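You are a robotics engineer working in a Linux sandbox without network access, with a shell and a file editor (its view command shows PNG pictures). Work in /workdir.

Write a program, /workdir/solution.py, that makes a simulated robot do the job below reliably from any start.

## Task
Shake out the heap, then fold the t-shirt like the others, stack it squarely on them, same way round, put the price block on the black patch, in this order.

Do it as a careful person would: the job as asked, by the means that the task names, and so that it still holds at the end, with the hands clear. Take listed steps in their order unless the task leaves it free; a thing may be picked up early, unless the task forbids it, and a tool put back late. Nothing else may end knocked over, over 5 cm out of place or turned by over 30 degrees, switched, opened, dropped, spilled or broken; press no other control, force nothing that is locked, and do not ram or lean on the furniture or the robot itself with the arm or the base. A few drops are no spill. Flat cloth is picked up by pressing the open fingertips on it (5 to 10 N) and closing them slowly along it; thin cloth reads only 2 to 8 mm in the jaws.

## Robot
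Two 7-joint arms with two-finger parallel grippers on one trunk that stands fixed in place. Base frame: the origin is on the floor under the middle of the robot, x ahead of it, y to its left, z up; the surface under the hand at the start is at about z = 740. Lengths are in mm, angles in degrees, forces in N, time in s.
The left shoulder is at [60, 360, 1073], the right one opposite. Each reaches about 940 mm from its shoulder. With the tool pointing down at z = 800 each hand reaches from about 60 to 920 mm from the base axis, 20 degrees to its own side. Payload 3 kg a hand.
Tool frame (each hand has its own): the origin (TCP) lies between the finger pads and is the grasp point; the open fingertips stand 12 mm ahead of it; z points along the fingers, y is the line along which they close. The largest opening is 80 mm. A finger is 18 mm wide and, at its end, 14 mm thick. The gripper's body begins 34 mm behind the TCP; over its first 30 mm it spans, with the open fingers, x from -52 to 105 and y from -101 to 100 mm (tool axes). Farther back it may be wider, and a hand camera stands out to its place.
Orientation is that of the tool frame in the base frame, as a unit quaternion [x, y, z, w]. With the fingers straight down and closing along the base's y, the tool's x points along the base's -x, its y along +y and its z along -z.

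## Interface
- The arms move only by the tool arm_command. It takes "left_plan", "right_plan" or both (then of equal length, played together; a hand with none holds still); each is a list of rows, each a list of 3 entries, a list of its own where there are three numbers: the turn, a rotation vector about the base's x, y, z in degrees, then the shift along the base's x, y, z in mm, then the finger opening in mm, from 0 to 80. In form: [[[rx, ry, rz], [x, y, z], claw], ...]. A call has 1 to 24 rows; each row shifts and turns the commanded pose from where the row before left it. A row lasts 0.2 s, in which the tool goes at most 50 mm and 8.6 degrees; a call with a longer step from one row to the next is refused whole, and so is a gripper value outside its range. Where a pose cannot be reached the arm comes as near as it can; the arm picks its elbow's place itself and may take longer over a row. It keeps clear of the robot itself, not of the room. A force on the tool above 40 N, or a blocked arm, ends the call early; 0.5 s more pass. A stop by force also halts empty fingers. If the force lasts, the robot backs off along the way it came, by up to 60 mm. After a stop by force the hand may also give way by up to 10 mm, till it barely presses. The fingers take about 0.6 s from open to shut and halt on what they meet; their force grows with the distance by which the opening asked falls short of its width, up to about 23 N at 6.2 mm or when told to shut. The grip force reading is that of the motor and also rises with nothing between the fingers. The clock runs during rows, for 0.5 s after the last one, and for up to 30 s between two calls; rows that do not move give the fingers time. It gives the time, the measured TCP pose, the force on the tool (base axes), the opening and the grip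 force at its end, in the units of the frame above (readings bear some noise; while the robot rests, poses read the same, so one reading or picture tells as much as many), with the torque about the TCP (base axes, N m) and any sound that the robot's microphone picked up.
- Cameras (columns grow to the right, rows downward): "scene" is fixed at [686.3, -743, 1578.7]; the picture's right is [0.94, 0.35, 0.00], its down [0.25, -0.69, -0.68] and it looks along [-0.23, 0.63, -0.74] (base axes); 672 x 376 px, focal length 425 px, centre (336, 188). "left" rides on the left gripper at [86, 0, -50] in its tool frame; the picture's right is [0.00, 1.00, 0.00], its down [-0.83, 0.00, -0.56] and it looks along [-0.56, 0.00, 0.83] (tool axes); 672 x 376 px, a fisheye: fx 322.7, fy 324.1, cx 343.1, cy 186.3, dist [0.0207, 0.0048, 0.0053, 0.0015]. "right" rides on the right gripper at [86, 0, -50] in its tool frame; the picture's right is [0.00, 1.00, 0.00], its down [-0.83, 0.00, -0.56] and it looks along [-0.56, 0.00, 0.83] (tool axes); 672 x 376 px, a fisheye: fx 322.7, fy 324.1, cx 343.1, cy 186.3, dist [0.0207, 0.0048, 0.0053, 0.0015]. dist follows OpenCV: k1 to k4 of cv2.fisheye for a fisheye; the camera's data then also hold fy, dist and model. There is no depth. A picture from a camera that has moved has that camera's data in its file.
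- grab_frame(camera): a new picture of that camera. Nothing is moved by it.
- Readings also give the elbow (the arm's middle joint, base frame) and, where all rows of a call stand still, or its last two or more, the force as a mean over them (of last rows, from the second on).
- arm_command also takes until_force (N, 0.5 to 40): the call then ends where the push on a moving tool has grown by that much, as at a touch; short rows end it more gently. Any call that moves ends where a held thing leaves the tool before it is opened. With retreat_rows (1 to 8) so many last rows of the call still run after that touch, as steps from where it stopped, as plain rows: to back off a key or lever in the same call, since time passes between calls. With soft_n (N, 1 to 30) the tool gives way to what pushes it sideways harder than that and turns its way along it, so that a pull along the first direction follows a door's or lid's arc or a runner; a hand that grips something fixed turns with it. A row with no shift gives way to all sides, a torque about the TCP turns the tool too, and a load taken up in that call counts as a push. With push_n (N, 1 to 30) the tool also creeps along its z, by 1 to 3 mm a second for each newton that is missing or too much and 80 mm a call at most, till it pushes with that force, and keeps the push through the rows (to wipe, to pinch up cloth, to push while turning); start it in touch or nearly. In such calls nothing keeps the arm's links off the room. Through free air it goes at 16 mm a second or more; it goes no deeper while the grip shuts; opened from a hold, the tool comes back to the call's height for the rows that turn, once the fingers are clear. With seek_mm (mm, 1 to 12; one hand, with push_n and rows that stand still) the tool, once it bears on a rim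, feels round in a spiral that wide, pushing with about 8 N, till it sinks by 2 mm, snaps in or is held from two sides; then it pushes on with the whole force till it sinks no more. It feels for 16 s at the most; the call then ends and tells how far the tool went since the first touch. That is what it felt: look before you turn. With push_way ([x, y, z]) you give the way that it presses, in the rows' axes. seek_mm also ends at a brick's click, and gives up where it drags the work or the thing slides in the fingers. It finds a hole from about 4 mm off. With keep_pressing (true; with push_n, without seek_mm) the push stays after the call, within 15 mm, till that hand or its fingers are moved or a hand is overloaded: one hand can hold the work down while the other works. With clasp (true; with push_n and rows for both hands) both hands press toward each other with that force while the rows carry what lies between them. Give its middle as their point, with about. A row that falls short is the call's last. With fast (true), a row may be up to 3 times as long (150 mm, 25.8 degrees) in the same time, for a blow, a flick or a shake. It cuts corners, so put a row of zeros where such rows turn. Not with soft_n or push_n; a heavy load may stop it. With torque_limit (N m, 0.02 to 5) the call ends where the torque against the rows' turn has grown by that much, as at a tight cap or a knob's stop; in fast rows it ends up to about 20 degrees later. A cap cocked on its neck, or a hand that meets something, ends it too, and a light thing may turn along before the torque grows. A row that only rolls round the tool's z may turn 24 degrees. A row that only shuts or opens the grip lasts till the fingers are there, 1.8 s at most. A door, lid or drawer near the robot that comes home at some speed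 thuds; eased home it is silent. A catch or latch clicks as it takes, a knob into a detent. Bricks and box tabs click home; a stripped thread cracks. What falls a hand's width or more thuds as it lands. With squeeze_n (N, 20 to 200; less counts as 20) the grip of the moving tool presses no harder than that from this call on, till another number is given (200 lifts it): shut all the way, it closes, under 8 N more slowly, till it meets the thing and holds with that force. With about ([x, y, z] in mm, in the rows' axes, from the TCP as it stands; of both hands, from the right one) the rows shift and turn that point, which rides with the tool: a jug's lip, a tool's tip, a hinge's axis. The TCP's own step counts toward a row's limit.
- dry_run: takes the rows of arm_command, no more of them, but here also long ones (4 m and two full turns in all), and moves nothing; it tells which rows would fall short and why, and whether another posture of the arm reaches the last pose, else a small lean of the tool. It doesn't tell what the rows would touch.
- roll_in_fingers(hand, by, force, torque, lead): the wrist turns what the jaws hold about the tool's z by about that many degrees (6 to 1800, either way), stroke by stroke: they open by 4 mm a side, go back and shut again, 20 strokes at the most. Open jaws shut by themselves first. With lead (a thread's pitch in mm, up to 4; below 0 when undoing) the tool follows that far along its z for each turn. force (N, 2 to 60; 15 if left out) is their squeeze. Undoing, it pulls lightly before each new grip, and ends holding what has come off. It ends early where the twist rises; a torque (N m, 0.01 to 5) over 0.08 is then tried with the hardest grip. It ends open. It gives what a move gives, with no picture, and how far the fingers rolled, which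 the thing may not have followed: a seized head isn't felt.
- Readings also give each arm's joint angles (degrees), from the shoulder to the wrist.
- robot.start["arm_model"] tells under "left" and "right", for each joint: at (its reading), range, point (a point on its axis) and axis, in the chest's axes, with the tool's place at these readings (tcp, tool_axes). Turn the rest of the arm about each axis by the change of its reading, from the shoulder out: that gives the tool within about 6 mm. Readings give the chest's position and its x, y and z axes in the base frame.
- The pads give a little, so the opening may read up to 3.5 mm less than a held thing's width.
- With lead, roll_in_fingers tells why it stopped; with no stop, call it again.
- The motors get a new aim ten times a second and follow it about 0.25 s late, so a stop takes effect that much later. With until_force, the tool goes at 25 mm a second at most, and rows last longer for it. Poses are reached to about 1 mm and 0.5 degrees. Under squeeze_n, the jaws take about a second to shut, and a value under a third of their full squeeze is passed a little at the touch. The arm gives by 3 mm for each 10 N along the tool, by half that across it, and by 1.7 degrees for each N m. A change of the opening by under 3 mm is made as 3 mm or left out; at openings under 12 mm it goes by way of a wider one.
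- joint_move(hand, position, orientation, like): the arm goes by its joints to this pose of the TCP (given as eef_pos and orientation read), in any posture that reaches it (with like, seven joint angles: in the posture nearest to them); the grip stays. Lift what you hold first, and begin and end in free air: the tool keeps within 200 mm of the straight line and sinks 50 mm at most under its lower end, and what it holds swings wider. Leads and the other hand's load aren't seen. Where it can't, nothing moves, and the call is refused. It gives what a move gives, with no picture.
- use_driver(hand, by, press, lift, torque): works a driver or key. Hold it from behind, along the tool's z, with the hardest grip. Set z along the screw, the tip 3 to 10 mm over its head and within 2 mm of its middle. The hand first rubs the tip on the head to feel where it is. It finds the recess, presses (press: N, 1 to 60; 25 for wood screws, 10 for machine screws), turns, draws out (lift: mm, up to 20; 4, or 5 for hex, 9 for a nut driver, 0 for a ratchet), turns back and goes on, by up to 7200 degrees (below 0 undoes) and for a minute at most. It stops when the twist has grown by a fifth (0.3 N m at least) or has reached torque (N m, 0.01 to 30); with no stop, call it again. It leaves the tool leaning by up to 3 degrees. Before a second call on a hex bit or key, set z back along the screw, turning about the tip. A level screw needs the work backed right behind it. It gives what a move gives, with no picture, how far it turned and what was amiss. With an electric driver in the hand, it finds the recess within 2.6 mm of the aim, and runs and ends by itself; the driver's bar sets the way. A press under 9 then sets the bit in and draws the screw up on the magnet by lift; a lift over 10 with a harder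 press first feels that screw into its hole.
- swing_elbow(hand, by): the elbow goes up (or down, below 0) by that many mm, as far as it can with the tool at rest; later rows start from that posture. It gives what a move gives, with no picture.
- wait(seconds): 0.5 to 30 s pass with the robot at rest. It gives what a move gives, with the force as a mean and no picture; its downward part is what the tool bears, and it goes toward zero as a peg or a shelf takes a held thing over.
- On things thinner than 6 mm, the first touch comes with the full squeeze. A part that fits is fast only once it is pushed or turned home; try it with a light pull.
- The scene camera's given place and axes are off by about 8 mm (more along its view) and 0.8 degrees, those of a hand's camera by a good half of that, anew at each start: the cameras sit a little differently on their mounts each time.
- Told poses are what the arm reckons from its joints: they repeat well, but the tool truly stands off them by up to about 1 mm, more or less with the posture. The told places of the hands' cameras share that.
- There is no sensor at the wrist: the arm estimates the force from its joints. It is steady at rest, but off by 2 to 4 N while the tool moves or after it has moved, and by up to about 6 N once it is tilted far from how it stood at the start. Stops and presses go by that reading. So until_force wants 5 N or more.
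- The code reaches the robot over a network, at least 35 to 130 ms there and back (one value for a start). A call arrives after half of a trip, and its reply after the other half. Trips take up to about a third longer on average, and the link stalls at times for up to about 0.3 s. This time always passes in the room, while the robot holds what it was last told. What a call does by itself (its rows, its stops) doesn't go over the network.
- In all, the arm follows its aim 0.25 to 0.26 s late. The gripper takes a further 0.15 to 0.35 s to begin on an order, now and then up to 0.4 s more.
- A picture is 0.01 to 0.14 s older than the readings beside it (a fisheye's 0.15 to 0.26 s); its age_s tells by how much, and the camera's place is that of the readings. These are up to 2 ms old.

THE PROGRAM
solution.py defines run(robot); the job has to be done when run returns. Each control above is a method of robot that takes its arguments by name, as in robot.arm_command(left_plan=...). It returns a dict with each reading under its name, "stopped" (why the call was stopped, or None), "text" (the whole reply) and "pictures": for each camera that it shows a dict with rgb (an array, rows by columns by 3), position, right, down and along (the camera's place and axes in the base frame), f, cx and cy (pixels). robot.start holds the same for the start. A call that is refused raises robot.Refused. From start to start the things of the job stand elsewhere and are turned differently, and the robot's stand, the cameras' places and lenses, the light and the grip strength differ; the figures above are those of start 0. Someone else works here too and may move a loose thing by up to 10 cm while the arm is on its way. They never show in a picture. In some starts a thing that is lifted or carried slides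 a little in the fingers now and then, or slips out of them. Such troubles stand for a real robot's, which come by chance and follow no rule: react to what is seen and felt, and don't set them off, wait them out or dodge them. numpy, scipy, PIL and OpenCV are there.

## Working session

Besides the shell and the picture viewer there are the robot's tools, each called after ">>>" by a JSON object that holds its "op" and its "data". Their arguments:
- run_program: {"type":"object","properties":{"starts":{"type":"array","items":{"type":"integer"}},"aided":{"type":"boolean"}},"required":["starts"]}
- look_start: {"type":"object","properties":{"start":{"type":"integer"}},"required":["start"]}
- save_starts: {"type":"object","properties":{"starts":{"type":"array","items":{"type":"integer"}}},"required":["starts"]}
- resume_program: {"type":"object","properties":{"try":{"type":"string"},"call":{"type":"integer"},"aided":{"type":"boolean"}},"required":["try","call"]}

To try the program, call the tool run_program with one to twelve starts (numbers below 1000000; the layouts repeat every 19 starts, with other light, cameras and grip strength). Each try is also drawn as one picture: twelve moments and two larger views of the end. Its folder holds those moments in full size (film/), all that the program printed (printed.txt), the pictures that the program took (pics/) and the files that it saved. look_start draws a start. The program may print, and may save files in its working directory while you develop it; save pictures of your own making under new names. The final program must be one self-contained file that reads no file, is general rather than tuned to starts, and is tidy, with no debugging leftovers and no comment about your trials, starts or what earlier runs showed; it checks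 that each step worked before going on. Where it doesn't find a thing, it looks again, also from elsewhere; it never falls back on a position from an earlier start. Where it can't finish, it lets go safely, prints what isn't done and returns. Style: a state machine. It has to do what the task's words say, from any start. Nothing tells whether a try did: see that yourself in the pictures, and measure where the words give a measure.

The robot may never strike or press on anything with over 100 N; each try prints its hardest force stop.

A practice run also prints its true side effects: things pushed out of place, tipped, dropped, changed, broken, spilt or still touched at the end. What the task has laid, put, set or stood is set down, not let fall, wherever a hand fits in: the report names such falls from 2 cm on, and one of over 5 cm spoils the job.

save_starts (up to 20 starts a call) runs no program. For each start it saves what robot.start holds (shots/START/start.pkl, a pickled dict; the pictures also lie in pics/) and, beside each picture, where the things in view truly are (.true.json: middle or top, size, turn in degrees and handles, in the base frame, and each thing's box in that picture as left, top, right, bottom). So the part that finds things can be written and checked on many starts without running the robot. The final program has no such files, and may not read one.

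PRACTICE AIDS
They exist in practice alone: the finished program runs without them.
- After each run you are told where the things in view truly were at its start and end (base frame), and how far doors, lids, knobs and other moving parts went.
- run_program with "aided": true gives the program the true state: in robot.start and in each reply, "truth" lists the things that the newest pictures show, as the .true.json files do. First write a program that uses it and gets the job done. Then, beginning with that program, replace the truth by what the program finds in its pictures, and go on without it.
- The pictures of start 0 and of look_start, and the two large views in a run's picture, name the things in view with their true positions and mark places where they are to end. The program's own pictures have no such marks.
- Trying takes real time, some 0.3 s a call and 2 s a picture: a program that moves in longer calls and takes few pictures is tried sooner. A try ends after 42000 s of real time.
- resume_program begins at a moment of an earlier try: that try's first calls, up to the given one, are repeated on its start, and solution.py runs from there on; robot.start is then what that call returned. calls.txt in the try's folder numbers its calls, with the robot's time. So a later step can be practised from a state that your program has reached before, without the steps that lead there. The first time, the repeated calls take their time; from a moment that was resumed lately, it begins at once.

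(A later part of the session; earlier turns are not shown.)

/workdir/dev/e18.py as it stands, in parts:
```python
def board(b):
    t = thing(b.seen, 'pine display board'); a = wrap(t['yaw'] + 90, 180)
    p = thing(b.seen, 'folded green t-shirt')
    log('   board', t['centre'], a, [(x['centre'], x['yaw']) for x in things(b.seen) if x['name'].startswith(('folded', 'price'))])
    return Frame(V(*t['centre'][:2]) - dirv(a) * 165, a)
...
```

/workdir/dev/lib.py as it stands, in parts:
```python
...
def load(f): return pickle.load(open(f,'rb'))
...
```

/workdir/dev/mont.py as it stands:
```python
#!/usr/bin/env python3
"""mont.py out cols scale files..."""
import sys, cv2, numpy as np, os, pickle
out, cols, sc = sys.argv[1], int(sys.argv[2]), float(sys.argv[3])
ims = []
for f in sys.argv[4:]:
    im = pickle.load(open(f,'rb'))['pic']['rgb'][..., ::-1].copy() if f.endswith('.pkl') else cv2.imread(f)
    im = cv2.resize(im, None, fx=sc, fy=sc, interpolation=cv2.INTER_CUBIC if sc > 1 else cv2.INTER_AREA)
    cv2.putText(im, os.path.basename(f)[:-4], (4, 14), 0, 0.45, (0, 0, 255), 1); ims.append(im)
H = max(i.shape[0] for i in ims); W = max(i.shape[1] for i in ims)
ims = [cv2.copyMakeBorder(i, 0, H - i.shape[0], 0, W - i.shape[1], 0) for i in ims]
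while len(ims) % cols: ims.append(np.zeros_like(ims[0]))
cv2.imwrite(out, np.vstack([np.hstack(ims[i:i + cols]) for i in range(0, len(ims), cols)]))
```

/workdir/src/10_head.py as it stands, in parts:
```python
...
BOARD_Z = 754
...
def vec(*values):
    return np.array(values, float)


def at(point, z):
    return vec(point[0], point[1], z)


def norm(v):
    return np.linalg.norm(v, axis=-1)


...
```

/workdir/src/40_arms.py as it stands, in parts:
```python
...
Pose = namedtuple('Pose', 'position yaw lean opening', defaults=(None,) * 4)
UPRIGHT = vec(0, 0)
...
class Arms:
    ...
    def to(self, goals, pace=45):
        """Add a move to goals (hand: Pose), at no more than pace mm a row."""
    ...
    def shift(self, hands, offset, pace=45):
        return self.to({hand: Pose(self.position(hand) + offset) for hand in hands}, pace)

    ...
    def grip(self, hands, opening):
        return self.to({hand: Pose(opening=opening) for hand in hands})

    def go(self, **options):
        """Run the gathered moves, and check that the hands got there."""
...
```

```bash
cd /workdir; cat src/30_plan.py src/40_arms.py
```

```text
# ---------------------------------------------------------------- planning

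def grid_of_frames(xs, ys, angles):
    x, y, angle = (values.ravel() for values in np.meshgrid(xs, ys, angles))
    return Frame(np.c_[x, y], angle.astype(float))


def least(margins):
    return np.min(np.broadcast_arrays(*margins), axis=0)


def gap(a, rect_a, b, rect_b):
    """The clearance between two rectangles."""
    return least([a.distance(rect_a, p) for p in (b.origin, *b.corners(rect_b))]
                 + [b.distance(rect_b, p) for p in a.corners(rect_a)])


class Layout:
    """Where things stand, and where there is room and reach for each step. Margins are in mm."""

    def __init__(self, edges, home, block):
        self.edges, self.home, self.block = edges, home, block

    def on_table(self, points):
        return least([offset - points @ normal for normal, offset in self.edges] + [points[..., 0] - 250])

    def folding_margin(self, shirts):
        outline = [shirts.point(*p) for p in SHIRT if abs(p[1]) > 40]
        margins = [self.on_table(p) - 10 for p in outline]
        margins += [norm(p - self.block.origin) - 90 for p in outline + [shirts.point(80, -142)]]
        margins += [self.home.distance(BOARD, p) - 50 for p in outline]
        for hand in HANDS:
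            side = SIDE[hand]
            margins += [850 - span(hand, shirts.point(190, 135 * side)), 820 - span(hand, shirts.point(185, 85 * side)),
                        span(hand, shirts.point(-150, 82 * side)) - 380]
        return least(margins)

    def sliding_margin(self, boards):
        press = boards.origin
        return least([self.on_table(press) - 20, self.on_table(boards.point(PILE_ON_BOARD)) - 130,
                      span(RIGHT, press) - 330, 800 - span(RIGHT, press),
                      boards.distance(BOARD, self.block.origin) - 45])

    def stacking_margin(self, boards):
        piles = boards.moved(PILE_ON_BOARD)
        margins = [self.sliding_margin(boards)]
        for hand in HANDS:
            margins += [900 - span(hand, piles.point(110, 80 * SIDE[hand])), span(hand, piles.point(-85, 80 * SIDE[hand])) - 460]
        return least(margins)

    def stands(self):
        """Places for the board in reach of both hands, with their margins and their costs."""
        boards = grid_of_frames(np.arange(350, 700, 15), np.arange(-400, 200, 15), np.arange(-20, 56, 7.5))
        margin = self.stacking_margin(boards)
        keep = margin >= min(0, margin.max() - 20)
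        boards = boards[keep]
        return boards, margin[keep], .03 * norm(boards.origin - self.home.origin) + .1 * np.abs(boards.angle - self.home.angle)

    def work_frame(self):
        """Where to spread the shirt: the frame heads from its middle toward its hem."""
        shirts = grid_of_frames(np.arange(450, 760, 10), np.arange(-300, 400, 10), np.arange(-30, 31, 5))
        score = np.minimum(self.folding_margin(shirts), 30) - .2 * np.abs(shirts.angle)
        boards, margin, cost = self.stands()

        def total(i):
            clearance = gap(boards, BOARD, shirts[i].moved(-95), FOLDED) - 35
            return score[i] + (least([margin, clearance, 20]) - cost).max() / 2
        return shirts[max(np.argsort(-score)[:400], key=total)]

    def route(self, start, end, packet=None):
        """Poses for the board on its way, bowed outward as far as is needed to pass the other things."""
        share = np.linspace(0, 1, 25)
        bow = np.minimum(np.minimum(share, 1 - share) * 6, 1)[:, None]
        best = None
        for out in range(0, 161, 20):
            for turn_by in (.4, .7, 1):
                poses = Frame(start.origin + share[:, None] * (end.origin - start.origin) + bow * out * self.home.ahead,
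                              start.angle + np.minimum(share / turn_by, 1) * wrap(end.angle - start.angle))
                margin = self.sliding_margin(poses)
                if packet:
                    margin = np.minimum(margin, gap(poses, BOARD, packet, FOLDED) - 15)
                score = min(margin[2:-2].min(), 25) - .05 * out
                if best is None or score > best[0]:
                    best = (score, poses)
        return best

    def stand(self, packet):
        """Where to slide the board for stacking this folded shirt."""
        boards, margin, cost = self.stands()
        score = least([margin, gap(boards, BOARD, packet, FOLDED) - 25, 30]) - cost - .15 * np.abs(wrap(boards.angle - packet.angle))
        return boards[max(np.argsort(-score)[:25], key=lambda i: score[i] + min(self.route(self.home, boards[i], packet)[0], 10))]


# ---------------------------------------------------------------- moving the arms

# The fingers point down and close across yaw; their tips lean by the level vector lean (degrees).
# What is left out stays as it is.
Pose = namedtuple('Pose', 'position yaw lean opening', defaults=(None,) * 4)
UPRIGHT = vec(0, 0)


def rotation_of(yaw, lean):
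    return (Rotation.from_rotvec([lean[1], -lean[0], 0], degrees=True)
            * Rotation.from_euler('z', yaw, degrees=True) * Rotation.from_quat([0, 1, 0, 0]))


def stretch(hand, position, lean):
    """The distance from shoulder to wrist that a pose of the tool asks for."""
    axis = rotation_of(0, lean).apply([0, 0, 1])
    wrist = position - 207 * axis - SHOULDER[hand]
    along = wrist @ axis
    return math.hypot(along, norm(wrist - along * axis) - 88)


def reaching(hand, position, lean):
    """The lean, turned outward or inward no more than the arm's reach asks for."""
    change = way(bearing(hand, position)) * (1 if span(hand, position) > 500 else -1)
    leans = (lean + degrees * change for degrees in range(50))
    return next((each for each in leans if 240 < stretch(hand, position, each) < 705), lean)


def looking(hand, target, height):
    """A pose from which the hand's camera looks down on a place, as steeply as it can."""
    yaw = bearing(hand, target)
    for slant in range(4, 60, 2):
        lean = way(yaw) * (slant + 3 - CAMERA_PITCH)
        camera = at(target - way(yaw) * height * math.tan(math.radians(slant)), TABLE_Z + height)
        position = camera - rotation_of(yaw, lean).apply(CAMERA_IN_TOOL)
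        if stretch(hand, position, lean) < 690:
            break
    return Pose(position, yaw, lean, 80)


class Arms:
    """Gathers straight moves of one hand or both into rows, and runs them."""

    def __init__(self, robot):
        self.robot = robot
        self.aim = {hand: Pose(yaw=0, opening=80) for hand in HANDS}
        self.take(robot.start)

    def take(self, reading):
        """Carry on from where the hands are."""
        self.reading, self.steps = reading, []
        for hand in HANDS:
            rotation = Rotation.from_quat(reading[hand + '_orientation'])
            axis = rotation.apply([0, 0, 1])
            lean = unit(axis[:2]) * math.degrees(math.atan2(norm(axis[:2]), -axis[2]))
            turn = (rotation_of(self.aim[hand].yaw, lean).inv() * rotation).as_rotvec(degrees=True)[2]
            self.aim[hand] = Pose(vec(*reading[hand + '_eef_pos']), self.aim[hand].yaw - turn, lean, self.aim[hand].opening)

    def position(self, hand):
        return self.aim[hand].position

    def width(self, hand):
        return self.reading[hand + '_width']

    def to(self, goals, pace=45):
        """Add a move to goals (hand: Pose), at no more than pace mm a row."""
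        starts, ends, count = dict(self.aim), {}, 1
        for hand, goal in goals.items():
            end = Pose(*(old if new is None else new for old, new in zip(starts[hand], goal)))
            end = ends[hand] = end._replace(lean=reaching(hand, end.position, end.lean))
            turn = math.hypot(end.yaw - starts[hand].yaw, norm(end.lean - starts[hand].lean))
            count = max(count, math.ceil(norm(end.position - starts[hand].position) / pace), math.ceil(turn / 7.5))
        for share in np.arange(1, count + 1) / count:
            step = {}
            for hand, end in ends.items():
                before = self.aim[hand]
                now = self.aim[hand] = Pose(*(a + share * (b - a) for a, b in zip(starts[hand][:3], end)), end.opening)
                turn = rotation_of(now.yaw, now.lean) * rotation_of(before.yaw, before.lean).inv()
                step[hand] = [turn.as_rotvec(degrees=True).tolist(), (now.position - before.position).tolist(), float(now.opening)]
            self.steps.append((step, dict(self.aim)))
        return self

    def shift(self, hands, offset, pace=45):
        return self.to({hand: Pose(self.position(hand) + offset) for hand in hands}, pace)

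    def rise(self, hands, z):
        low = {hand: Pose(at(self.position(hand), z)) for hand in hands if self.position(hand)[2] < z}
        return self.to(low) if low else self

    def grip(self, hands, opening):
        return self.to({hand: Pose(opening=opening) for hand in hands})

    def go(self, **options):
        """Run the gathered moves, and check that the hands got there."""
        steps, goal = self.steps, dict(self.aim)
        for first in range(0, len(steps), 24):
            part = steps[first:first + 24]
            plans = {hand + '_plan': [step.get(hand, [[0, 0, 0], [0, 0, 0], float(aim[hand].opening)]) for step, aim in part]
                     for hand in HANDS if any(hand in step for step, _ in part)}
            if 'fall short' in self.robot.dry_run(**plans)['text']:
                self.take(self.reading)
                raise Trouble('a move is out of reach')
            self.aim = dict(part[-1][1])
            self.take(self.robot.arm_command(**plans, **options))
            if self.reading['stopped']:
                if 'until_force' in options:
                    return
                raise Trouble(self.reading['stopped'])
        if any(norm(self.position(hand) - goal[hand].position) > 15 for hand in HANDS):
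            raise Trouble('a hand did not get to its place')

    def picture(self, hand):
        return Picture(self.robot.grab_frame(camera=hand)['pictures'][hand])
```

```bash
cd /workdir; cat src/50_job.py; cat dev/b.sh dev/hook.py dev/full.py dev/lib.py
```

```text
# ---------------------------------------------------------------- the job

# The path of a fold, as (share of the way, share of the height).
ARC = ((.12, .48), (.3, .84), (.5, 1), (.7, .85), (.88, .5), (1, 0))


class Job:
    """A state machine: each state looks, acts, and returns the state that comes next."""

    def __init__(self, robot):
        self.arms = Arms(robot)
        self.layout = None      # the table, the board's home and the block
        self.board = None       # where the board stands now
        self.work = None        # where the shirt is spread
        self.shirt = None       # the shirt's middle, heading toward its hem
        self.grab = None        # the hand and the corner that shake_out begins with
        self.pile = None
        self.visits = {}

    def run(self, state=None):
        state = state or self.survey
        while state:
            self.visits[state.__name__] = self.visits.get(state.__name__, 0) + 1
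            if self.visits[state.__name__] > 6:
                raise Trouble('too many ' + state.__name__)
            state = state()

    # -------- looking

    def resting(self, hand):
        """A pose out of the way of the other hand."""
        angle = SIDE[hand] * np.clip(5 + SIDE[hand] * self.work.origin[1] / 9, 0, 35) if self.work else 0
        return Pose(at(SHOULDER[hand][:2] + way(angle) * 420, 1020), angle, UPRIGHT, 80)

    def bring(self, hand, pose):
        """Gather the moves that take a hand to a pose in free air, and the other one out of its way."""
        return self.arms.rise(HANDS, 880).to({hand: pose, OTHER[hand]: self.resting(OTHER[hand])})

    def look(self, target, height, hand=None):
        hand = hand or nearer_hand(target)
        self.bring(hand, looking(hand, target, height)).go()
        return self.arms.picture(hand)

    def cloth_in(self, picture, near, z=TABLE_Z + 4):
        view = TopView(picture, near, z)
        on_pile = TopView(picture, near, z).xy
        camera = picture.position
        on_pile = camera[:2] + (view.xy - camera[:2]) * (camera[2] - 780) / (camera[2] - z)
        return Cloth(view, self.board.moved(PILE_ON_BOARD).distance(FOLDED, on_pile) > 25)

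    def see_cloth(self, near, height=480, z=TABLE_Z + 4, hand=None):
        """The shirt near a place; if it is missing or cut off, look again from farther up."""
        for attempt in range(3):
            try:
                cloth = self.cloth_in(self.look(near, height + 50 * attempt, hand), near, z)
            except Trouble:
                near = self.work.origin
                continue
            if cloth.whole:
                return cloth
            near = cloth.centre
        raise Trouble('the shirt is not to be seen')

    def search(self, find, near, height, what):
        """Look for a thing at a place, then round it; once found, look straight at it."""
        for offset in ((0, 0), (120, 0), (0, 150), (0, -100), (200, 250)):
            place = near + offset
            found = find(self.look(place, height + (100 if any(offset) else 0), RIGHT), place)
            if found and (any(offset) or norm(found.origin - place) > 60):
                found = find(self.look(found.origin, height, RIGHT), found.origin)
            if found:
                return found
        raise Trouble(f'the {what} is not to be seen')

    def see_board(self):
        self.board = self.search(find_board, self.board.point(40), 380, 'board')
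        return self.board

    # -------- handling cloth

    def pinch(self, goals, z=752):
        """Press open fingertips on the cloth and shut them. goals are poses with level positions."""
        arms, low = self.arms, {}
        for hand, goal in goals.items():
            lean = reaching(hand, at(goal.position, z), goal.lean)
            drop = abs(lean @ way(goal.yaw + 90)) * (goal.opening / 2 + 6) + abs(lean @ way(goal.yaw)) * 6
            low[hand] = Pose(at(goal.position, z + math.radians(drop)), goal.yaw, lean, goal.opening)
        for above, pace in ((90, 45), (18, 36), (0, 5)):
            arms.to({hand: pose._replace(position=pose.position + (0, 0, above)) for hand, pose in low.items()}, pace)
        arms.grip(goals, 0).go()
        self.check_hold(goals)

    def check_hold(self, hands):
        if any(self.arms.width(hand) < .8 for hand in hands):
            raise Trouble('the cloth is not in the fingers')

    def pinch_edge(self, hand, point, inward, near_yaw=None, alone=True):
        yaw = jaw_yaw(inward, bearing(hand, point) - 20 * SIDE[hand] if near_yaw is None else near_yaw)
        if alone:
            self.bring(hand, Pose(at(point, 900), yaw, UPRIGHT, 36))
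        self.pinch({hand: Pose(point, yaw, inward * 3, 36)})

    def pinch_abreast(self, frame, inward, half_width, z, opening):
        """Pinch an edge at two places, left and right of a frame, with the jaws closing along it."""
        goals = {hand: Pose(frame[hand].origin, frame[hand].angle - 90 * SIDE[hand],
                            frame[hand].ahead * inward * 5 - frame[hand].left * SIDE[hand] * 5, opening) for hand in HANDS}
        self.arms.rise(HANDS, 900).to({hand: goal._replace(position=at(frame[hand].point(0, 70 * SIDE[hand]), 930))
                                       for hand, goal in goals.items()})
        self.pinch(goals, z)

    def turn_over(self, targets, z, rise):
        """Carry pinched cloth in an arc to level targets and let it go there."""
        arms = self.arms
        starts = {hand: arms.position(hand) for hand in targets}
        for share, height in ARC:
            arms.to({hand: Pose(start + share * (at(targets[hand], z) - start)
                                + (0, 0, height * rise * norm(targets[hand] - start[:2]) / 2))
                     for hand, start in starts.items()}, 35)
        arms.go()
        self.check_hold(targets)
        self.release({hand: unit(targets[hand] - starts[hand][:2]) for hand in targets})

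    def release(self, onward, opening=26):
        """Open the fingers and draw them off the cloth, each along its level direction."""
        self.arms.grip(onward, opening)
        self.arms.to({hand: Pose(self.arms.position(hand) + at(d * 9, 12)) for hand, d in onward.items()})
        self.arms.shift(onward, vec(0, 0, 70)).go()

    def shake_and_lay(self, length, end):
        """Stretch the cloth between the hands, shake it, and lay it by drawing it away from the robot."""
        arms, work = self.arms, self.work
        across = (arms.position(LEFT) - arms.position(RIGHT))[:2]
        turn = wrap(work.angle + 90 - heading(across))
        yaws = {hand: work.angle + SIDE[hand] * np.clip(SIDE[hand] * (arms.aim[hand].yaw + turn - work.angle), -90, 45) for hand in HANDS}

        def both(ahead, z):
            return {hand: Pose(at(work.point(ahead, SIDE[hand] * norm(across) / 2), z), yaws[hand], UPRIGHT) for hand in HANDS}
        top, start = TABLE_Z + length + 12, end - length - 30
        arms.rise(HANDS, 900).to(both(0, top + 50)).go()
        for _ in range(2):
            arms.to(both(0, top + 120), 140).grip(HANDS, 0).to(both(0, top + 40), 140).grip(HANDS, 0)
        arms.go(fast=True)
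        for ahead, z in ((start, top + 10), (start + 50, top - 80), (end - 70, 800), (end, 768)):
            arms.to(both(ahead, z))
        arms.go()
        self.check_hold(HANDS)
        self.release({hand: work.ahead for hand in HANDS}, 40)

    def slide_board(self, goal, packet=None):
        """Press the open fingertips on the board, in front of the pile, and slide it."""
        arms, board = self.arms, self.board
        route = self.layout.route(board, goal, packet)[1]
        self.bring(RIGHT, Pose(at(board.origin, 900), board.angle, UPRIGHT, 80))
        arms.to({RIGHT: Pose(at(board.origin, BOARD_Z + 32), lean=UPRIGHT)}).shift([RIGHT], vec(0, 0, -15), 5).go()
        arms.grip([RIGHT], 80).grip([RIGHT], 80).grip([RIGHT], 80).go(push_n=18)
        for i in range(1, len(route.angle)):
            arms.to({RIGHT: Pose(at(route.origin[i], arms.position(RIGHT)[2]), route.angle[i], UPRIGHT)}, 20)
        arms.go(push_n=18)
        arms.shift([RIGHT], vec(0, 0, 30)).to({RIGHT: Pose(at(goal.origin, 880))}).go()
        self.board = goal

    # -------- states

    def survey(self):
        arms, pictures = self.arms, []
        for x, lean in ((440, UPRIGHT), (400, vec(-25, 0))):
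            arms.to({hand: Pose(vec(x, 250 * SIDE[hand], 1200), 0, lean, 80) for hand in HANDS}).go()
            pictures += [arms.picture(hand) for hand in HANDS]
        middle = vec(600, -150)
        boards, blocks = ([found for found in (find(picture, middle, 640) for picture in pictures[::-1]) if found]
                          for find in (find_board, find_block))
        self.board = boards[0] if boards else Frame(middle, 0)
        home = self.see_board()
        block = blocks[0] if blocks else self.search(find_block, home.point(0, 150), 300, 'price block')
        heaps = []
        for picture in pictures:
            try:
                heaps.append(self.cloth_in(picture, picture.position[:2] + (250, 0), 770))
            except Trouble:
                continue
        if not heaps:
            raise Trouble('the heap is not to be seen')
        heap = max(heaps, key=lambda cloth: (cloth.whole, -norm(cloth.centre - cloth.view.picture.position[:2]))).centre
        edges = find_table(pictures, np.array([heap, home.origin, home.point(PILE_ON_BOARD), block.origin]))
        self.layout = Layout(edges, home, block)
        self.work = self.layout.work_frame()
        self.shirt = Frame(heap, self.work.angle)
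        return self.choose_corner

    def choose_corner(self):
        """Pick a corner that sticks out of the heap, best that of a cuff."""
        cloth = self.see_cloth(self.shirt.origin, 380)
        cuffs = cloth.cuff_corners()

        def merit(corner):
            point, bluntness = corner
            is_cuff = any(norm(point - cuff) < 5 for cuff in cuffs)
            return norm(point - cloth.centre) - 200 * bluntness + 50 * is_cuff - 3 * max(0, span(nearer_hand(point), point) - 800)
        point = max(cloth.corners(), key=merit)[0] if cloth.corners() else cloth.tip(-self.work.ahead)
        self.grab = (LEFT if span(LEFT, point) < 830 else RIGHT), point, cloth.inward(point)
        return self.shake_out

    def shake_out(self):
        """Draw the shirt out by one corner, take its far end with the other hand, and shake it."""
        arms, work, (hand, point, inward) = self.arms, self.work, self.grab
        other, side = OTHER[hand], SIDE[hand]
        self.pinch_edge(hand, point + inward * 8, inward)
        arms.to({hand: Pose(at(point * .8 + work.point(20, -130 * side) * .2, 980), lean=UPRIGHT)})
        for left, z in ((-100, 1230), (-150, 1190), (-70, 1080), (210, 830), (270, 790)):
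            arms.to({hand: Pose(at(work.point(20, left * side), z), work.angle - 50 * side, UPRIGHT)})
        arms.to({other: looking(other, work.point(20, -130 * side), 350)}).go()
        self.check_hold([hand])
        cloth = self.cloth_in(arms.picture(other), work.origin)
        point = cloth.tip(-work.left * side)
        inward = cloth.inward(point)
        self.pinch_edge(other, point + inward * 8, inward, work.angle + 45 * side, alone=False)
        self.shake_and_lay(300, 160)
        return self.check_spread

    def check_spread(self):
        """Go on once the shirt lies open, face down, with its hem away from the robot."""
        work = self.work
        cloth = self.cloth = self.see_cloth(work.origin)
        self.shirt, overlap = cloth.fit_shirt()
        hem = cloth.hem()
        log('SPREAD', self.shirt.origin, round(self.shirt.angle), round(overlap, 3), hem and (hem[0].origin, round(hem[0].angle), round(hem[1])), 'print', cloth.print.sum() * 4, 'margin', round(self.layout.folding_margin(self.shirt)))
        if hem is None or abs(wrap(hem[0].angle - work.angle, 180)) > 60:
            self.shirt = Frame(cloth.centre, work.angle)
            return self.choose_corner
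        hem_far = hem[0].ahead @ work.ahead > 0
        if hem_far and cloth.print.sum() * cloth.view.step ** 2 > 1200:
            cuffs = {hand: cloth.tip(-SIDE[hand] * hem[0].left - .4 * hem[0].ahead) for hand in HANDS}
            hand = min(HANDS, key=lambda hand: span(hand, cuffs[hand]))
            self.grab = hand, cuffs[hand], cloth.inward(cuffs[hand])
            return self.shake_out
        if hem_far and overlap > .88 and self.layout.folding_margin(self.shirt) > -25:
            return self.fold_sleeves
        self.hem = hem
        return self.lay_flat

    def lay_flat(self):
        """Take the shirt by the corners of its hem, shake it and lay it flat."""
        (hem, width), work, goals = self.hem, self.work, {}
        for hand in HANDS:
            side = SIDE[hand] * np.sign(hem.left @ work.left)
            point, inward = hem.point(0, side * width / 2), unit(-hem.ahead - side * hem.left)
            goals[hand] = Pose(point + inward * 11, jaw_yaw(inward, work.angle - 30 * SIDE[hand]), inward * 3, 36)
        self.arms.to({hand: goal._replace(position=at(goal.position + SIDE[hand] * 50 * work.left, 950)) for hand, goal in goals.items()})
        self.pinch(goals)
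        self.shake_and_lay(370, 182)
        return self.check_spread

    def fold_sleeves(self):
        shirt, cloth = self.shirt, self.cloth
        ahead, left = shirt.local(cloth.points).T
        for hand in HANDS:
            side = SIDE[hand]
            point = cloth.points[np.argmax(np.where(ahead < 15, side * left - .3 * ahead, -1e3))]
            point = point + cloth.inward(point) * 10
            a, b = shirt.local(point)
            self.pinch_edge(hand, point, -side * shirt.left)
            self.turn_over({hand: shirt.point(a - 5, 2 * 94 * side - b)}, 764, .9)
        return self.fold_sides

    def fold_sides(self):
        """Bring in what is left of the sides near the hem."""
        shirt = self.shirt
        cloth = self.cloth = self.see_cloth(shirt.origin, 450, TABLE_Z + 7)
        ahead, left = shirt.local(cloth.points).T
        log('STRIP', [(a, int(left[np.abs(ahead - a) < 10].max(initial=-99)), int(left[np.abs(ahead - a) < 10].min(initial=99))) for a in range(-160, 200, 48)], round(ahead.min()), round(ahead.max()))
        for side in (1, -1):
            index = np.argmax(np.where(ahead > 45, side * left + .2 * ahead, -1e3))
            if side * left[index] > 112:
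                point = cloth.points[index] + cloth.inward(cloth.points[index]) * 10
                a, b = shirt.local(point)
                hand = nearer_hand(point)
                self.pinch_edge(hand, point, cloth.inward(point))
                self.turn_over({hand: shirt.point(a - 5, 2 * 90 * side - b)}, 762, .75)
                return self.fold_sides
        return self.fold_half

    def fold_half(self):
        strip, length, _ = bounding_frame(self.cloth.points, self.shirt.angle)
        ahead, left = strip.local(self.cloth.points).T
        chest = left[np.abs(ahead + 100) < 40]
        middle, corners, targets = (chest.max() + chest.min()) / 2, {}, {}
        for hand, side in SIDE.items():
            across = side * max((side * left[ahead > ahead.max() - 40]).max() - 13, 70)
            corners[hand] = strip.moved(ahead[np.abs(left - across) < 8].max() - 11, across)
        apart = abs(strip.local(corners[LEFT].origin)[1] - strip.local(corners[RIGHT].origin)[1])
        self.pinch_abreast(corners, -1, apart / 2, 753, 36)
        self.turn_over({hand: strip.point(ahead.min() + 50, middle + side * max(apart / 2 - 3, 72)) for hand, side in SIDE.items()}, 772, .85)
        self.shirt = strip.moved(ahead.min() + 100, middle)
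        return self.fetch_board

    def see_packet(self):
        cloth = self.see_cloth(self.shirt.origin, 350, TABLE_Z + 16, RIGHT)
        self.shirt, length, width = bounding_frame(cloth.points, self.shirt.angle)
        log('PACKET', self.shirt.origin, round(self.shirt.angle), round(length), round(width), 'fill', round(len(cloth.points) * 4 / length / width, 2))
        return cloth

    def fetch_board(self):
        self.see_packet()
        self.layout.home = self.see_board()
        stand = self.layout.stand(self.shirt)
        self.slide_board(stand, self.shirt)
        self.see_board()
        log('BOARD', stand.origin, stand.angle, self.board.origin, round(self.board.angle, 1), round(self.layout.stacking_margin(self.board)))
        return self.stack

    def see_pile(self, z):
        centre = self.board.point(PILE_ON_BOARD)
        view = TopView(self.look(centre, 380, RIGHT), centre, z, 200)
        return Cloth(view, self.board.distance(BOARD, view.xy) < 25)

    def stack(self):
        """Lift the folded shirt by its fold with both hands, and draw it onto the pile from beyond."""
        arms = self.arms
        self.pile, length, width = bounding_frame(self.see_pile(PILE_Z - 12).points, self.board.angle)
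        log('PILE', self.pile.origin, round(self.pile.angle, 1), round(length), round(width))
        cloth, packet, pile = self.see_packet(), self.shirt, self.pile
        ahead, left = packet.local(cloth.points).T
        near_fold = left[ahead > ahead.max() - 60]
        middle, half = (near_fold.max() + near_fold.min()) / 2, max(np.ptp(near_fold) / 2 - 15, 72)
        self.pinch_abreast({hand: packet.moved(ahead[np.abs(left - middle - side * half) < 9].max() - 12, middle + side * half)
                            for hand, side in SIDE.items()}, -1, half, 755, 40)

        def both(frame, ahead, z, tilt=0):
            return {hand: Pose(at(frame.point(ahead, side * (half + 2)), z), frame.angle - 90 * side,
                               frame.ahead * tilt - frame.left * side * 5) for hand, side in SIDE.items()}
        fold = packet.moved(ahead.max() - 12, middle)
        for back, z in ((20, 830), (60, 895), (120, 945), (150, 1020)):
            arms.to(both(fold, -back, z), 30)
        arms.to(both(pile, 40, 1025, 15), 30).to(both(pile, 120, 1015, 30), 20).go()
        self.check_hold(HANDS)
        arms.robot.grab_frame(camera='scene')
        for ahead, z in ((120, 965), (60, 918), (0, 872), (-55, 832), (-90, 814)):
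            arms.to(both(pile, ahead, z, 30), 20)
        arms.go()
        self.check_hold(HANDS)
        arms.robot.grab_frame(camera='scene')
        self.release({hand: -pile.ahead for hand in HANDS}, 28)
        return self.check_stack

    def check_stack(self):
        cloth = self.see_pile(PILE_Z + 8)
        local = self.pile.local(cloth.points)
        log('STACK', local.min(0), local.max(0))
        return self.return_board

    def return_board(self):
        home = self.layout.home
        board = self.see_board()
        log('HOME', board.origin - home.origin, round(board.angle - home.angle, 1))
        if norm(board.point(120) - home.point(120)) < 18 and abs(wrap(board.angle - home.angle)) < 7:
            return self.place_block
        self.slide_board(home)
        return self.return_board

    def place_block(self):
        arms, board = self.arms, self.board
        block = self.layout.block = self.search(find_block, self.layout.block.origin, 280, 'price block')
        yaw, spot = jaw_yaw(block.ahead, board.angle), board.point(-4)
        tilt = max(norm(reaching(RIGHT, at(point, 765), UPRIGHT)) for point in (block.origin, spot))
        arms.to({RIGHT: Pose(at(block.origin, 850), yaw, -tilt * way(yaw), 80)})
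        arms.to({RIGHT: Pose(at(block.origin, 760), yaw, -tilt * way(yaw))}, 25).grip([RIGHT], 40).go()
        if not 44 < arms.width(RIGHT) < 54:
            arms.grip([RIGHT], 80).shift([RIGHT], vec(0, 0, 80)).go()
            return self.place_block
        arms.shift([RIGHT], vec(0, 0, 30), 20)
        arms.to({RIGHT: Pose(at(spot, 790), board.angle, -tilt * board.ahead)}, 25).go()
        arms.shift([RIGHT], vec(0, 0, -20), 4).go(until_force=6)
        arms.grip([RIGHT], 72).shift([RIGHT], vec(0, 0, 90), 30).go()
        return self.check_block

    def check_block(self):
        block = self.layout.block = self.search(find_block, self.board.origin, 300, 'price block')
        log('BLOCK', self.board.local(block.origin))
        self.look(self.board.point(130), 350, RIGHT)
        self.arms.to({hand: self.resting(hand) for hand in HANDS}).go()
        return None


def run(robot):
    Job(robot).run()
#!/bin/bash
cd /workdir
if [ "$1" = final ]; then cat src/*.py > solution.py; else cat src/*.py dev/hook.py "$@" > solution.py; fi
python3 -m py_compile solution.py

# ======== dev hook
import pickle, time, traceback, inspect
np.set_printoptions(precision=0, suppress=True, linewidth=200)
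_FILE = inspect.currentframe().f_code.co_filename; _LOG = open('log.txt', 'w'); _T0 = time.time()
def log(*a): print(*a, file=_LOG, flush=True)
def _truth(r, name='green t-shirt'):
    t = r.get('truth') or []; t = t['things'] if isinstance(t, dict) else t
    return [x for x in t if x['name'] == name]
class Spy:
    def __init__(s, robot): s.r = robot; s.start = robot.start; s.Refused = robot.Refused; s.k = 0; s.n = 0; s.job = None
    def where(s): return '/'.join(f.function for f in inspect.stack(0)[2:9][::-1] if f.filename == _FILE and f.function not in ('g', 'go', 'run', 'call', 'main', 'picture', '<module>', '<listcomp>', '<lambda>'))
    def __getattr__(s, name):
        def call(**kw):
            s.k += 1; r = getattr(s.r, name)(**kw)
            if name == 'dry_run':
                if 'every row' not in r['text']: log(f'#{s.k} DRY', s.where(), r['text'][:400])
            elif name == 'grab_frame':
                s.n += 1; c = kw['camera']; tag = f'{s.n:02d}_' + s.where().split('/')[0]
                pickle.dump({'pic': r['pictures'][c], 'truth': r.get('truth')}, open(f'v_{tag}.pkl', 'wb'))
                t = _truth(r); log(f'#{s.k} pic {tag} {c}', *([t[0]['top_z'], t[0]['lies_open'], np.array(t[0]['own_corners'] + [t[0]['neck']]).astype(int).tolist()] if t else []))
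            else:
                log(f"#{s.k} [{time.time()-_T0:.0f}s {r['time_s']:.0f}] {s.where()}", *[f"|{h[0]} {np.round(r[h+'_eef_pos']).astype(int).tolist()} Fz{r[h+'_contact_force'][2]} w{r[h+'_width']} q{np.round(r[h+'_joint angles']).astype(int).tolist()} Ey{r[h+'_elbow'][1]:.0f}".replace(', ', ',') for h in HANDS if h + '_plan' in kw or name != 'arm_command'])
                for line in r['text'].split('\n'):
                    if line.strip() and not line.startswith(('left_', 'right_', 'chest', 'time_s', 'left joints', 'right joints', 'truth', 'stops so far')): log('      >>', line[:300])
            return r
        return call
def run(robot):
    try: main(Spy(robot))
    except Exception as e: log(traceback.format_exc()); print('CRASH', repr(e)[:150])

def _save(job, name):
    pickle.dump({k: (v.origin, v.angle) if isinstance(v, Frame) else v for k, v in dict(board=job.board, work=job.work, shirt=job.shirt, pile=job.pile, home=job.layout.home, block=job.layout.block, edges=job.layout.edges, yaws={h: job.arms.aim[h].yaw for h in HANDS}).items()}, open(name, 'wb'))
STOP = globals().get('STOP')
def _wrap(name):
    f = getattr(Job, name)
    def g(self):
        log(f'== {name} (after call {self.arms.robot.k})')
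        if self.layout: _save(self, f'job_{self.arms.robot.k:03d}_{name}.pkl')
        if name == STOP: return None
        return f(self)
    g.__name__ = name; setattr(Job, name, g)
_names = list(vars(Job))
for _n in _names[_names.index('survey'):]:
    if not _n.startswith(('see_', '__')): _wrap(_n)
def main(robot):
    job = Job(robot); R = globals().get('RESUME')
    if R:
        d = pickle.loads(bytes.fromhex(R[1])); F = lambda k: d[k] and Frame(*d[k])
        job.board, job.work, job.shirt, job.pile = F('board'), F('work'), F('shirt'), F('pile'); job.layout = Layout(d['edges'], F('home'), F('block'))
        job.arms.aim = {h: Pose(yaw=d['yaws'][h], opening=max(30, min(80, robot.start[h + '_width']))) for h in HANDS}; job.arms.take(robot.start)
    job.run(R and getattr(job, R[0]))
import sys, glob, pickle, time
exec(''.join(open(f).read() for f in sorted(glob.glob('/workdir/src/[1-3]*.py'))))
np.set_printoptions(precision=0, suppress=True, linewidth=200)
def load(f): return pickle.load(open(f,'rb'))
def T(d,n):
    t=d['truth']; t=t['things'] if isinstance(t,dict) else t
    return [x for x in t if x['name']==n]
```

```bash
cd /workdir; cat > /tmp/tri.py <<'E'
exec(open('/workdir/dev/lib.py').read())
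ps=[load(f'runs/028_start3/v_0{i}_.pkl')['pic'] for i in (1,2,3)]
def ray(d,uv):
    K=np.array([[d['f'],0,d['cx']],[0,d['fy'],d['cy']],[0,0,1.]])
    p=cv2.fisheye.undistortPoints(np.array([[uv]],float),K,np.array(d['dist'],float))[0,0]
    v=p[0]*np.array(d['right'])+p[1]*np.array(d['down'])+np.array(d['along'])
    return np.array(d['position'],float),v/np.linalg.norm(v)
def tri(obs):
    A=np.zeros((3,3));b=np.zeros(3)
    for i,uv in obs:
        o,v=ray(ps[i],uv); M=np.eye(3)-np.outer(v,v); A+=M; b+=M@o
    x=np.linalg.solve(A,b)
    return x,[round(float(np.linalg.norm(np.cross(x-ray(ps[i],uv)[0],ray(ps[i],uv)[1]))),1) for i,uv in obs]
for p in ps: print(p['position'],p['along'])
print('bracket tip',tri([(0,(399,255)),(1,(486,241)),(2,(400,305))]))
print('back corner',tri([(0,(448,310)),(1,(515,289)),(2,(447,353))]))
x,_=tri([(0,(448,310)),(1,(515,289)),(2,(447,353))])
z=x[2]
for n,i,uv in (('bracket front',0,(413,360)),('left front',1,(576,328)),('right front',1,(20,303))):
    o,v=ray(ps[i],uv); print(n,o+v*(z-o[2])/v[2], v)
L=load('dev/layouts.pkl'); print(type(L)); print(L[3] if 3 in L else L[22])
E
python3 /tmp/tri.py; python3 dev/mont.py /tmp/m.png 2 1 runs/028_start3/v_0[123]_.pkl
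```

```text
[ 459.   88. 1071.] [1. 1. 0.]
[ 558. -161. 1070.] [1. 1. 0.]
[458.  88. 951.] [1. 1. 0.]
bracket tip (array([ 843.,  646., 1268.]), [0.9, 0.6, 0.5])
back corner (array([ 776.,  775., 1433.]), [2.6, 4.0, 5.7])
bracket front [ 728.  543. 1433.] [0. 1. 1.]
left front [ 572.  603. 1433.] [0. 1. 0.]
right front [1585. -411. 1433.] [ 1. -0.  0.]
<class 'dict'>Traceback (most recent call last):
  File "/tmp/tri.py", line 21, in <module>
    L=load('dev/layouts.pkl'); print(type(L)); print(L[3] if 3 in L else L[22])
                                                                         ~^^^^
KeyError: 22
```

View /tmp/m.png

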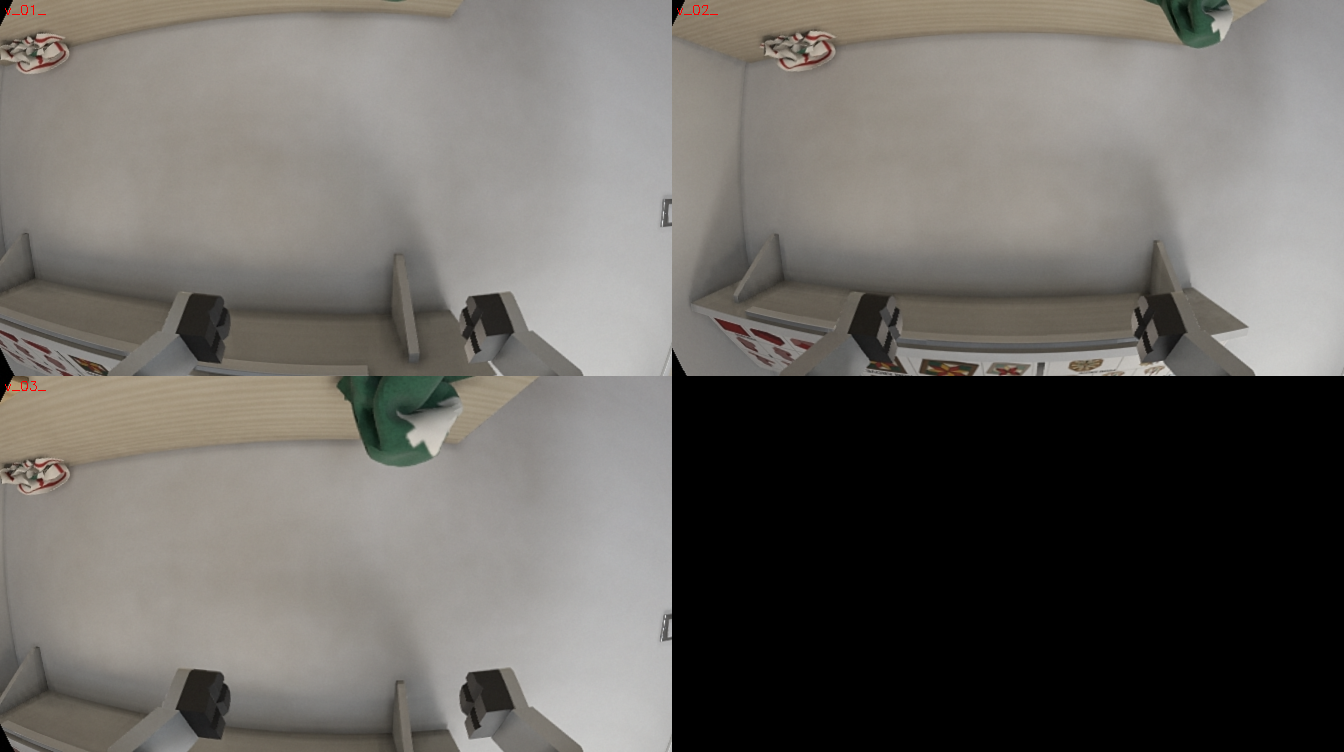

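```bash
cd /workdir
python3 - <<'E'
import re
p='/workdir/src/50_job.py'; s=open(p).read()
s=s.replace("""        arms.to({RIGHT: Pose(at(board.origin, BOARD_Z + 32), lean=UPRIGHT)}).shift([RIGHT], vec(0, 0, -15), 5).go()
        arms.grip([RIGHT], 80).grip([RIGHT], 80).grip([RIGHT], 80).go(push_n=18)
""","""        arms.to({RIGHT: Pose(at(board.origin, BOARD_Z + 32), lean=UPRIGHT)}).shift([RIGHT], vec(0, 0, -15), 5)
        arms.shift([RIGHT], vec(0, 0, -7), 2).go()
        arms.grip([RIGHT], 80).grip([RIGHT], 80).grip([RIGHT], 80).go(push_n=15)
""")
open(p,'w').write(s)
E
cat > dev/res.sh <<'E'
#!/bin/bash
# dev/res.sh RUN_DIR CALL STATE [extra.py...] : build a solution that resumes
cd /workdir; d=$1; c=$(printf %03d $2); s=$3; shift 3
python3 -c "print('RESUME=(%r,%r)'%('$s',open('runs/$d/job_${c}_$s.pkl','rb').read().hex()))" > /tmp/resume.py
dev/b.sh /tmp/resume.py "$@" dev/full.py
E
chmod +x dev/res.sh; ls runs/027_start0/job_*; dev/res.sh 027_start0 86 fetch_board; tail -5 runs/027_start0/calls.txt | cut -c1-200; grep -n "fetch_board" runs/027_start0/log.txt | cut -c1-250
```

```text
runs/027_start0/job_011_choose_corner.pkl
runs/027_start0/job_014_shake_out.pkl
runs/027_start0/job_031_check_spread.pkl
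runs/027_start0/job_034_lay_flat.pkl
runs/027_start0/job_044_check_spread.pkl
runs/027_start0/job_047_fold_sleeves.pkl
runs/027_start0/job_059_fold_sides.pkl
runs/027_start0/job_068_fold_sides.pkl
runs/027_start0/job_077_fold_sides.pkl
runs/027_start0/job_080_fold_half.pkl
runs/027_start0/job_086_fetch_board.pkl
92 137.7 s grab_frame
93 138.0 s dry_run
94 141.4 s arm_command
95 141.5 s dry_run
96 142.5 s arm_command
66:== fetch_board (after call 86)
67:#88 [838s 134] fetch_board/see_packet/see_cloth/look |l [479,390,1021] Fz0.2 w80.0 q[-14,-19,10,146,4,52,-3] Ey340 |r [582,-6,1006] Fz-1.0 w79.8 q[20,39,20,71,-10,100,6] Ey-243
68:#89 pic 13_fetch_board right 791.0 0.27 [[484, 49, 747], [500, -51, 755], [565, 0, 753], [559, -51, 757], [474, -33, 742]]
70:#91 [841s 138] fetch_board/see_board/search/look |l [478,389,1019] Fz1.0 w80.0 q[-14,-19,10,146,4,52,-3] Ey340 |r [484,-415,1037] Fz-2.5 w79.8 q[-9,-2,2,124,0,85,0] Ey-369
71:#92 pic 14_fetch_board right 791.0 0.27 [[484, 49, 747], [500, -51, 755], [565, 0, 753], [559, -51, 757], [474, -33, 742]]
72:#94 [844s 141] fetch_board/slide_board |l [479,389,1020] Fz0.5 w80.0 q[-14,-19,10,147,4,52,-3] Ey340 |r [414,-414,771] Fz-1.7 w79.8 q[-11,15,2,161,-2,4,-7] Ey-389
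73:#96 [845s 142] fetch_board/slide_board |r [414,-414,766] Fz-1.3 w79.8 q[-10,16,1,161,-2,3,-7] Ey-389
86:  File "solution.py", line 855, in fetch_board
```

>>> {"op": "resume_program", "data": {"try": "027_start0", "call": 86, "aided": true}}

```text
start 0: the program ran to its end; ended at 146 s after 12 calls; force stops 1, the hardest at 42 N; side effects: stall board is still touched; picture: runs/029_start0/film.png
truly, at the start (base frame, mm): green t-shirt middle [748.0, 158.0, 775.0], its own corners (two of the hem, then the upper outer ends) [[649.0, 172.0, 742.0], [728.0, 127.0, 741.0], [791.0, 66.0, 741.0], [750.0, 262.0, 741.0]], the middle of its top edge [853.0, 161.0, 748.0], 23% lying open; price block middle [343.0, -235.0, 755.0], turned -92.0 degrees; black patch top [413.0, -412.0, 754.0], turned -90.0 degrees; folded green t-shirt middle [578.0, -417.0, 782.0], turned -89.0 degrees; pine display board middle [533.0, -413.0, 747.0], turned -90.0 degrees; folded green t-shirt middle [584.0, -411.0, 762.0], turned -92.0 degrees
truly, at the end (base frame, mm): green t-shirt middle [567.0, -24.0, 754.0], its own corners (two of the hem, then the upper outer ends) [[484.0, 49.0, 747.0], [500.0, -51.0, 755.0], [565.0, 0.0, 753.0], [559.0, -51.0, 757.0]], the middle of its top edge [474.0, -33.0, 742.0], 27% lying open; price block middle [343.0, -235.0, 755.0], turned -92.0 degrees; black patch top [415.0, -411.0, 754.0], turned -90.0 degrees; pine display board middle [535.0, -412.0, 747.0], turned -90.0 degrees; folded green t-shirt middle [580.0, -416.0, 782.0], turned -89.0 degrees; folded green t-shirt middle [586.0, -411.0, 762.0], turned -92.0 degrees
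CRASH Trouble('stopped in row 15 (right hand): the force on the tool passed its limit at 42 N (the readings are from after the stop); the commanded pose is
```

```bash
cd /workdir; cat runs/029_start0/log.txt | cut -c1-420; grep -n -A12 "def slide\|def drag" dev/e17.py dev/e18.py dev/e19.py dev/e2[0-9].py | head -80
```

```text
== fetch_board (after call 0)
#2 [887s 134] fetch_board/see_packet/see_cloth/look |l [479,389,1021] Fz-0.5 w80.0 q[-14,-19,10,146,4,52,-3] Ey340 |r [582,-5,1007] Fz-1.3 w79.8 q[20,39,20,71,-10,99,6] Ey-243
#3 pic 01_fetch_board right 791.0 0.27 [[484, 49, 747], [500, -51, 755], [565, 0, 753], [559, -51, 757], [474, -33, 742]]
PACKET [557. -21.] 1 178 194 fill 0.9
#5 [890s 137] fetch_board/see_board/search/look |l [479,389,1019] Fz1.0 w80.0 q[-14,-19,10,146,4,52,-3] Ey340 |r [482,-417,1037] Fz-3.1 w79.8 q[-9,-2,1,124,0,85,0] Ey-369
#6 pic 02_fetch_board right 791.0 0.27 [[484, 49, 747], [500, -51, 755], [565, 0, 753], [559, -51, 757], [474, -33, 742]]
#8 [894s 141] fetch_board/slide_board |l [479,389,1020] Fz0.6 w80.0 q[-14,-19,10,146,4,52,-3] Ey340 |r [415,-412,766] Fz6.5 w79.8 q[-9,16,0,160,0,3,-8] Ey-385
#10 [896s 142] fetch_board/slide_board |r [415,-412,766] Fz14.9 w79.8 q[-9,17,0,160,0,3,-8] Ey-385
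#12 [901s 146] fetch_board/slide_board |r [427,-407,766] Fz-3.5 w79.8 q[-11,17,2,158,-8,4,-19] Ey-390
      >> stopped in row 15 (right hand): the force on the tool passed its limit at 42 N (the readings are from after the stop); the commanded pose is now the measured one
Traceback (most recent call last):
  File "solution.py", line 964, in run
    try: main(Spy(robot))
         ~~~~^^^^^^^^^^^^
  File "solution.py", line 988, in main
    job.run(R and getattr(job, R[0]))
    ~~~~~~~^^^^^^^^^^^^^^^^^^^^^^^^^^
  File "solution.py", line 575, in run
    state = state()
  File "solution.py", line 977, in g
    return f(self)
  File "solution.py", line 856, in fetch_board
    self.slide_board(stand, self.shirt)
    ~~~~~~~~~~~~~~~~^^^^^^^^^^^^^^^^^^^
  File "solution.py", line 708, in slide_board
    arms.go(push_n=18)
    ~~~~~~~^^^^^^^^^^^
  File "solution.py", line 542, in go
    raise Trouble(self.reading['stopped'])
<run_path>.Trouble: stopped in row 15 (right hand): the force on the tool passed its limit at 42 N (the readings are from after the stop); the commanded pose is now the measured one
```

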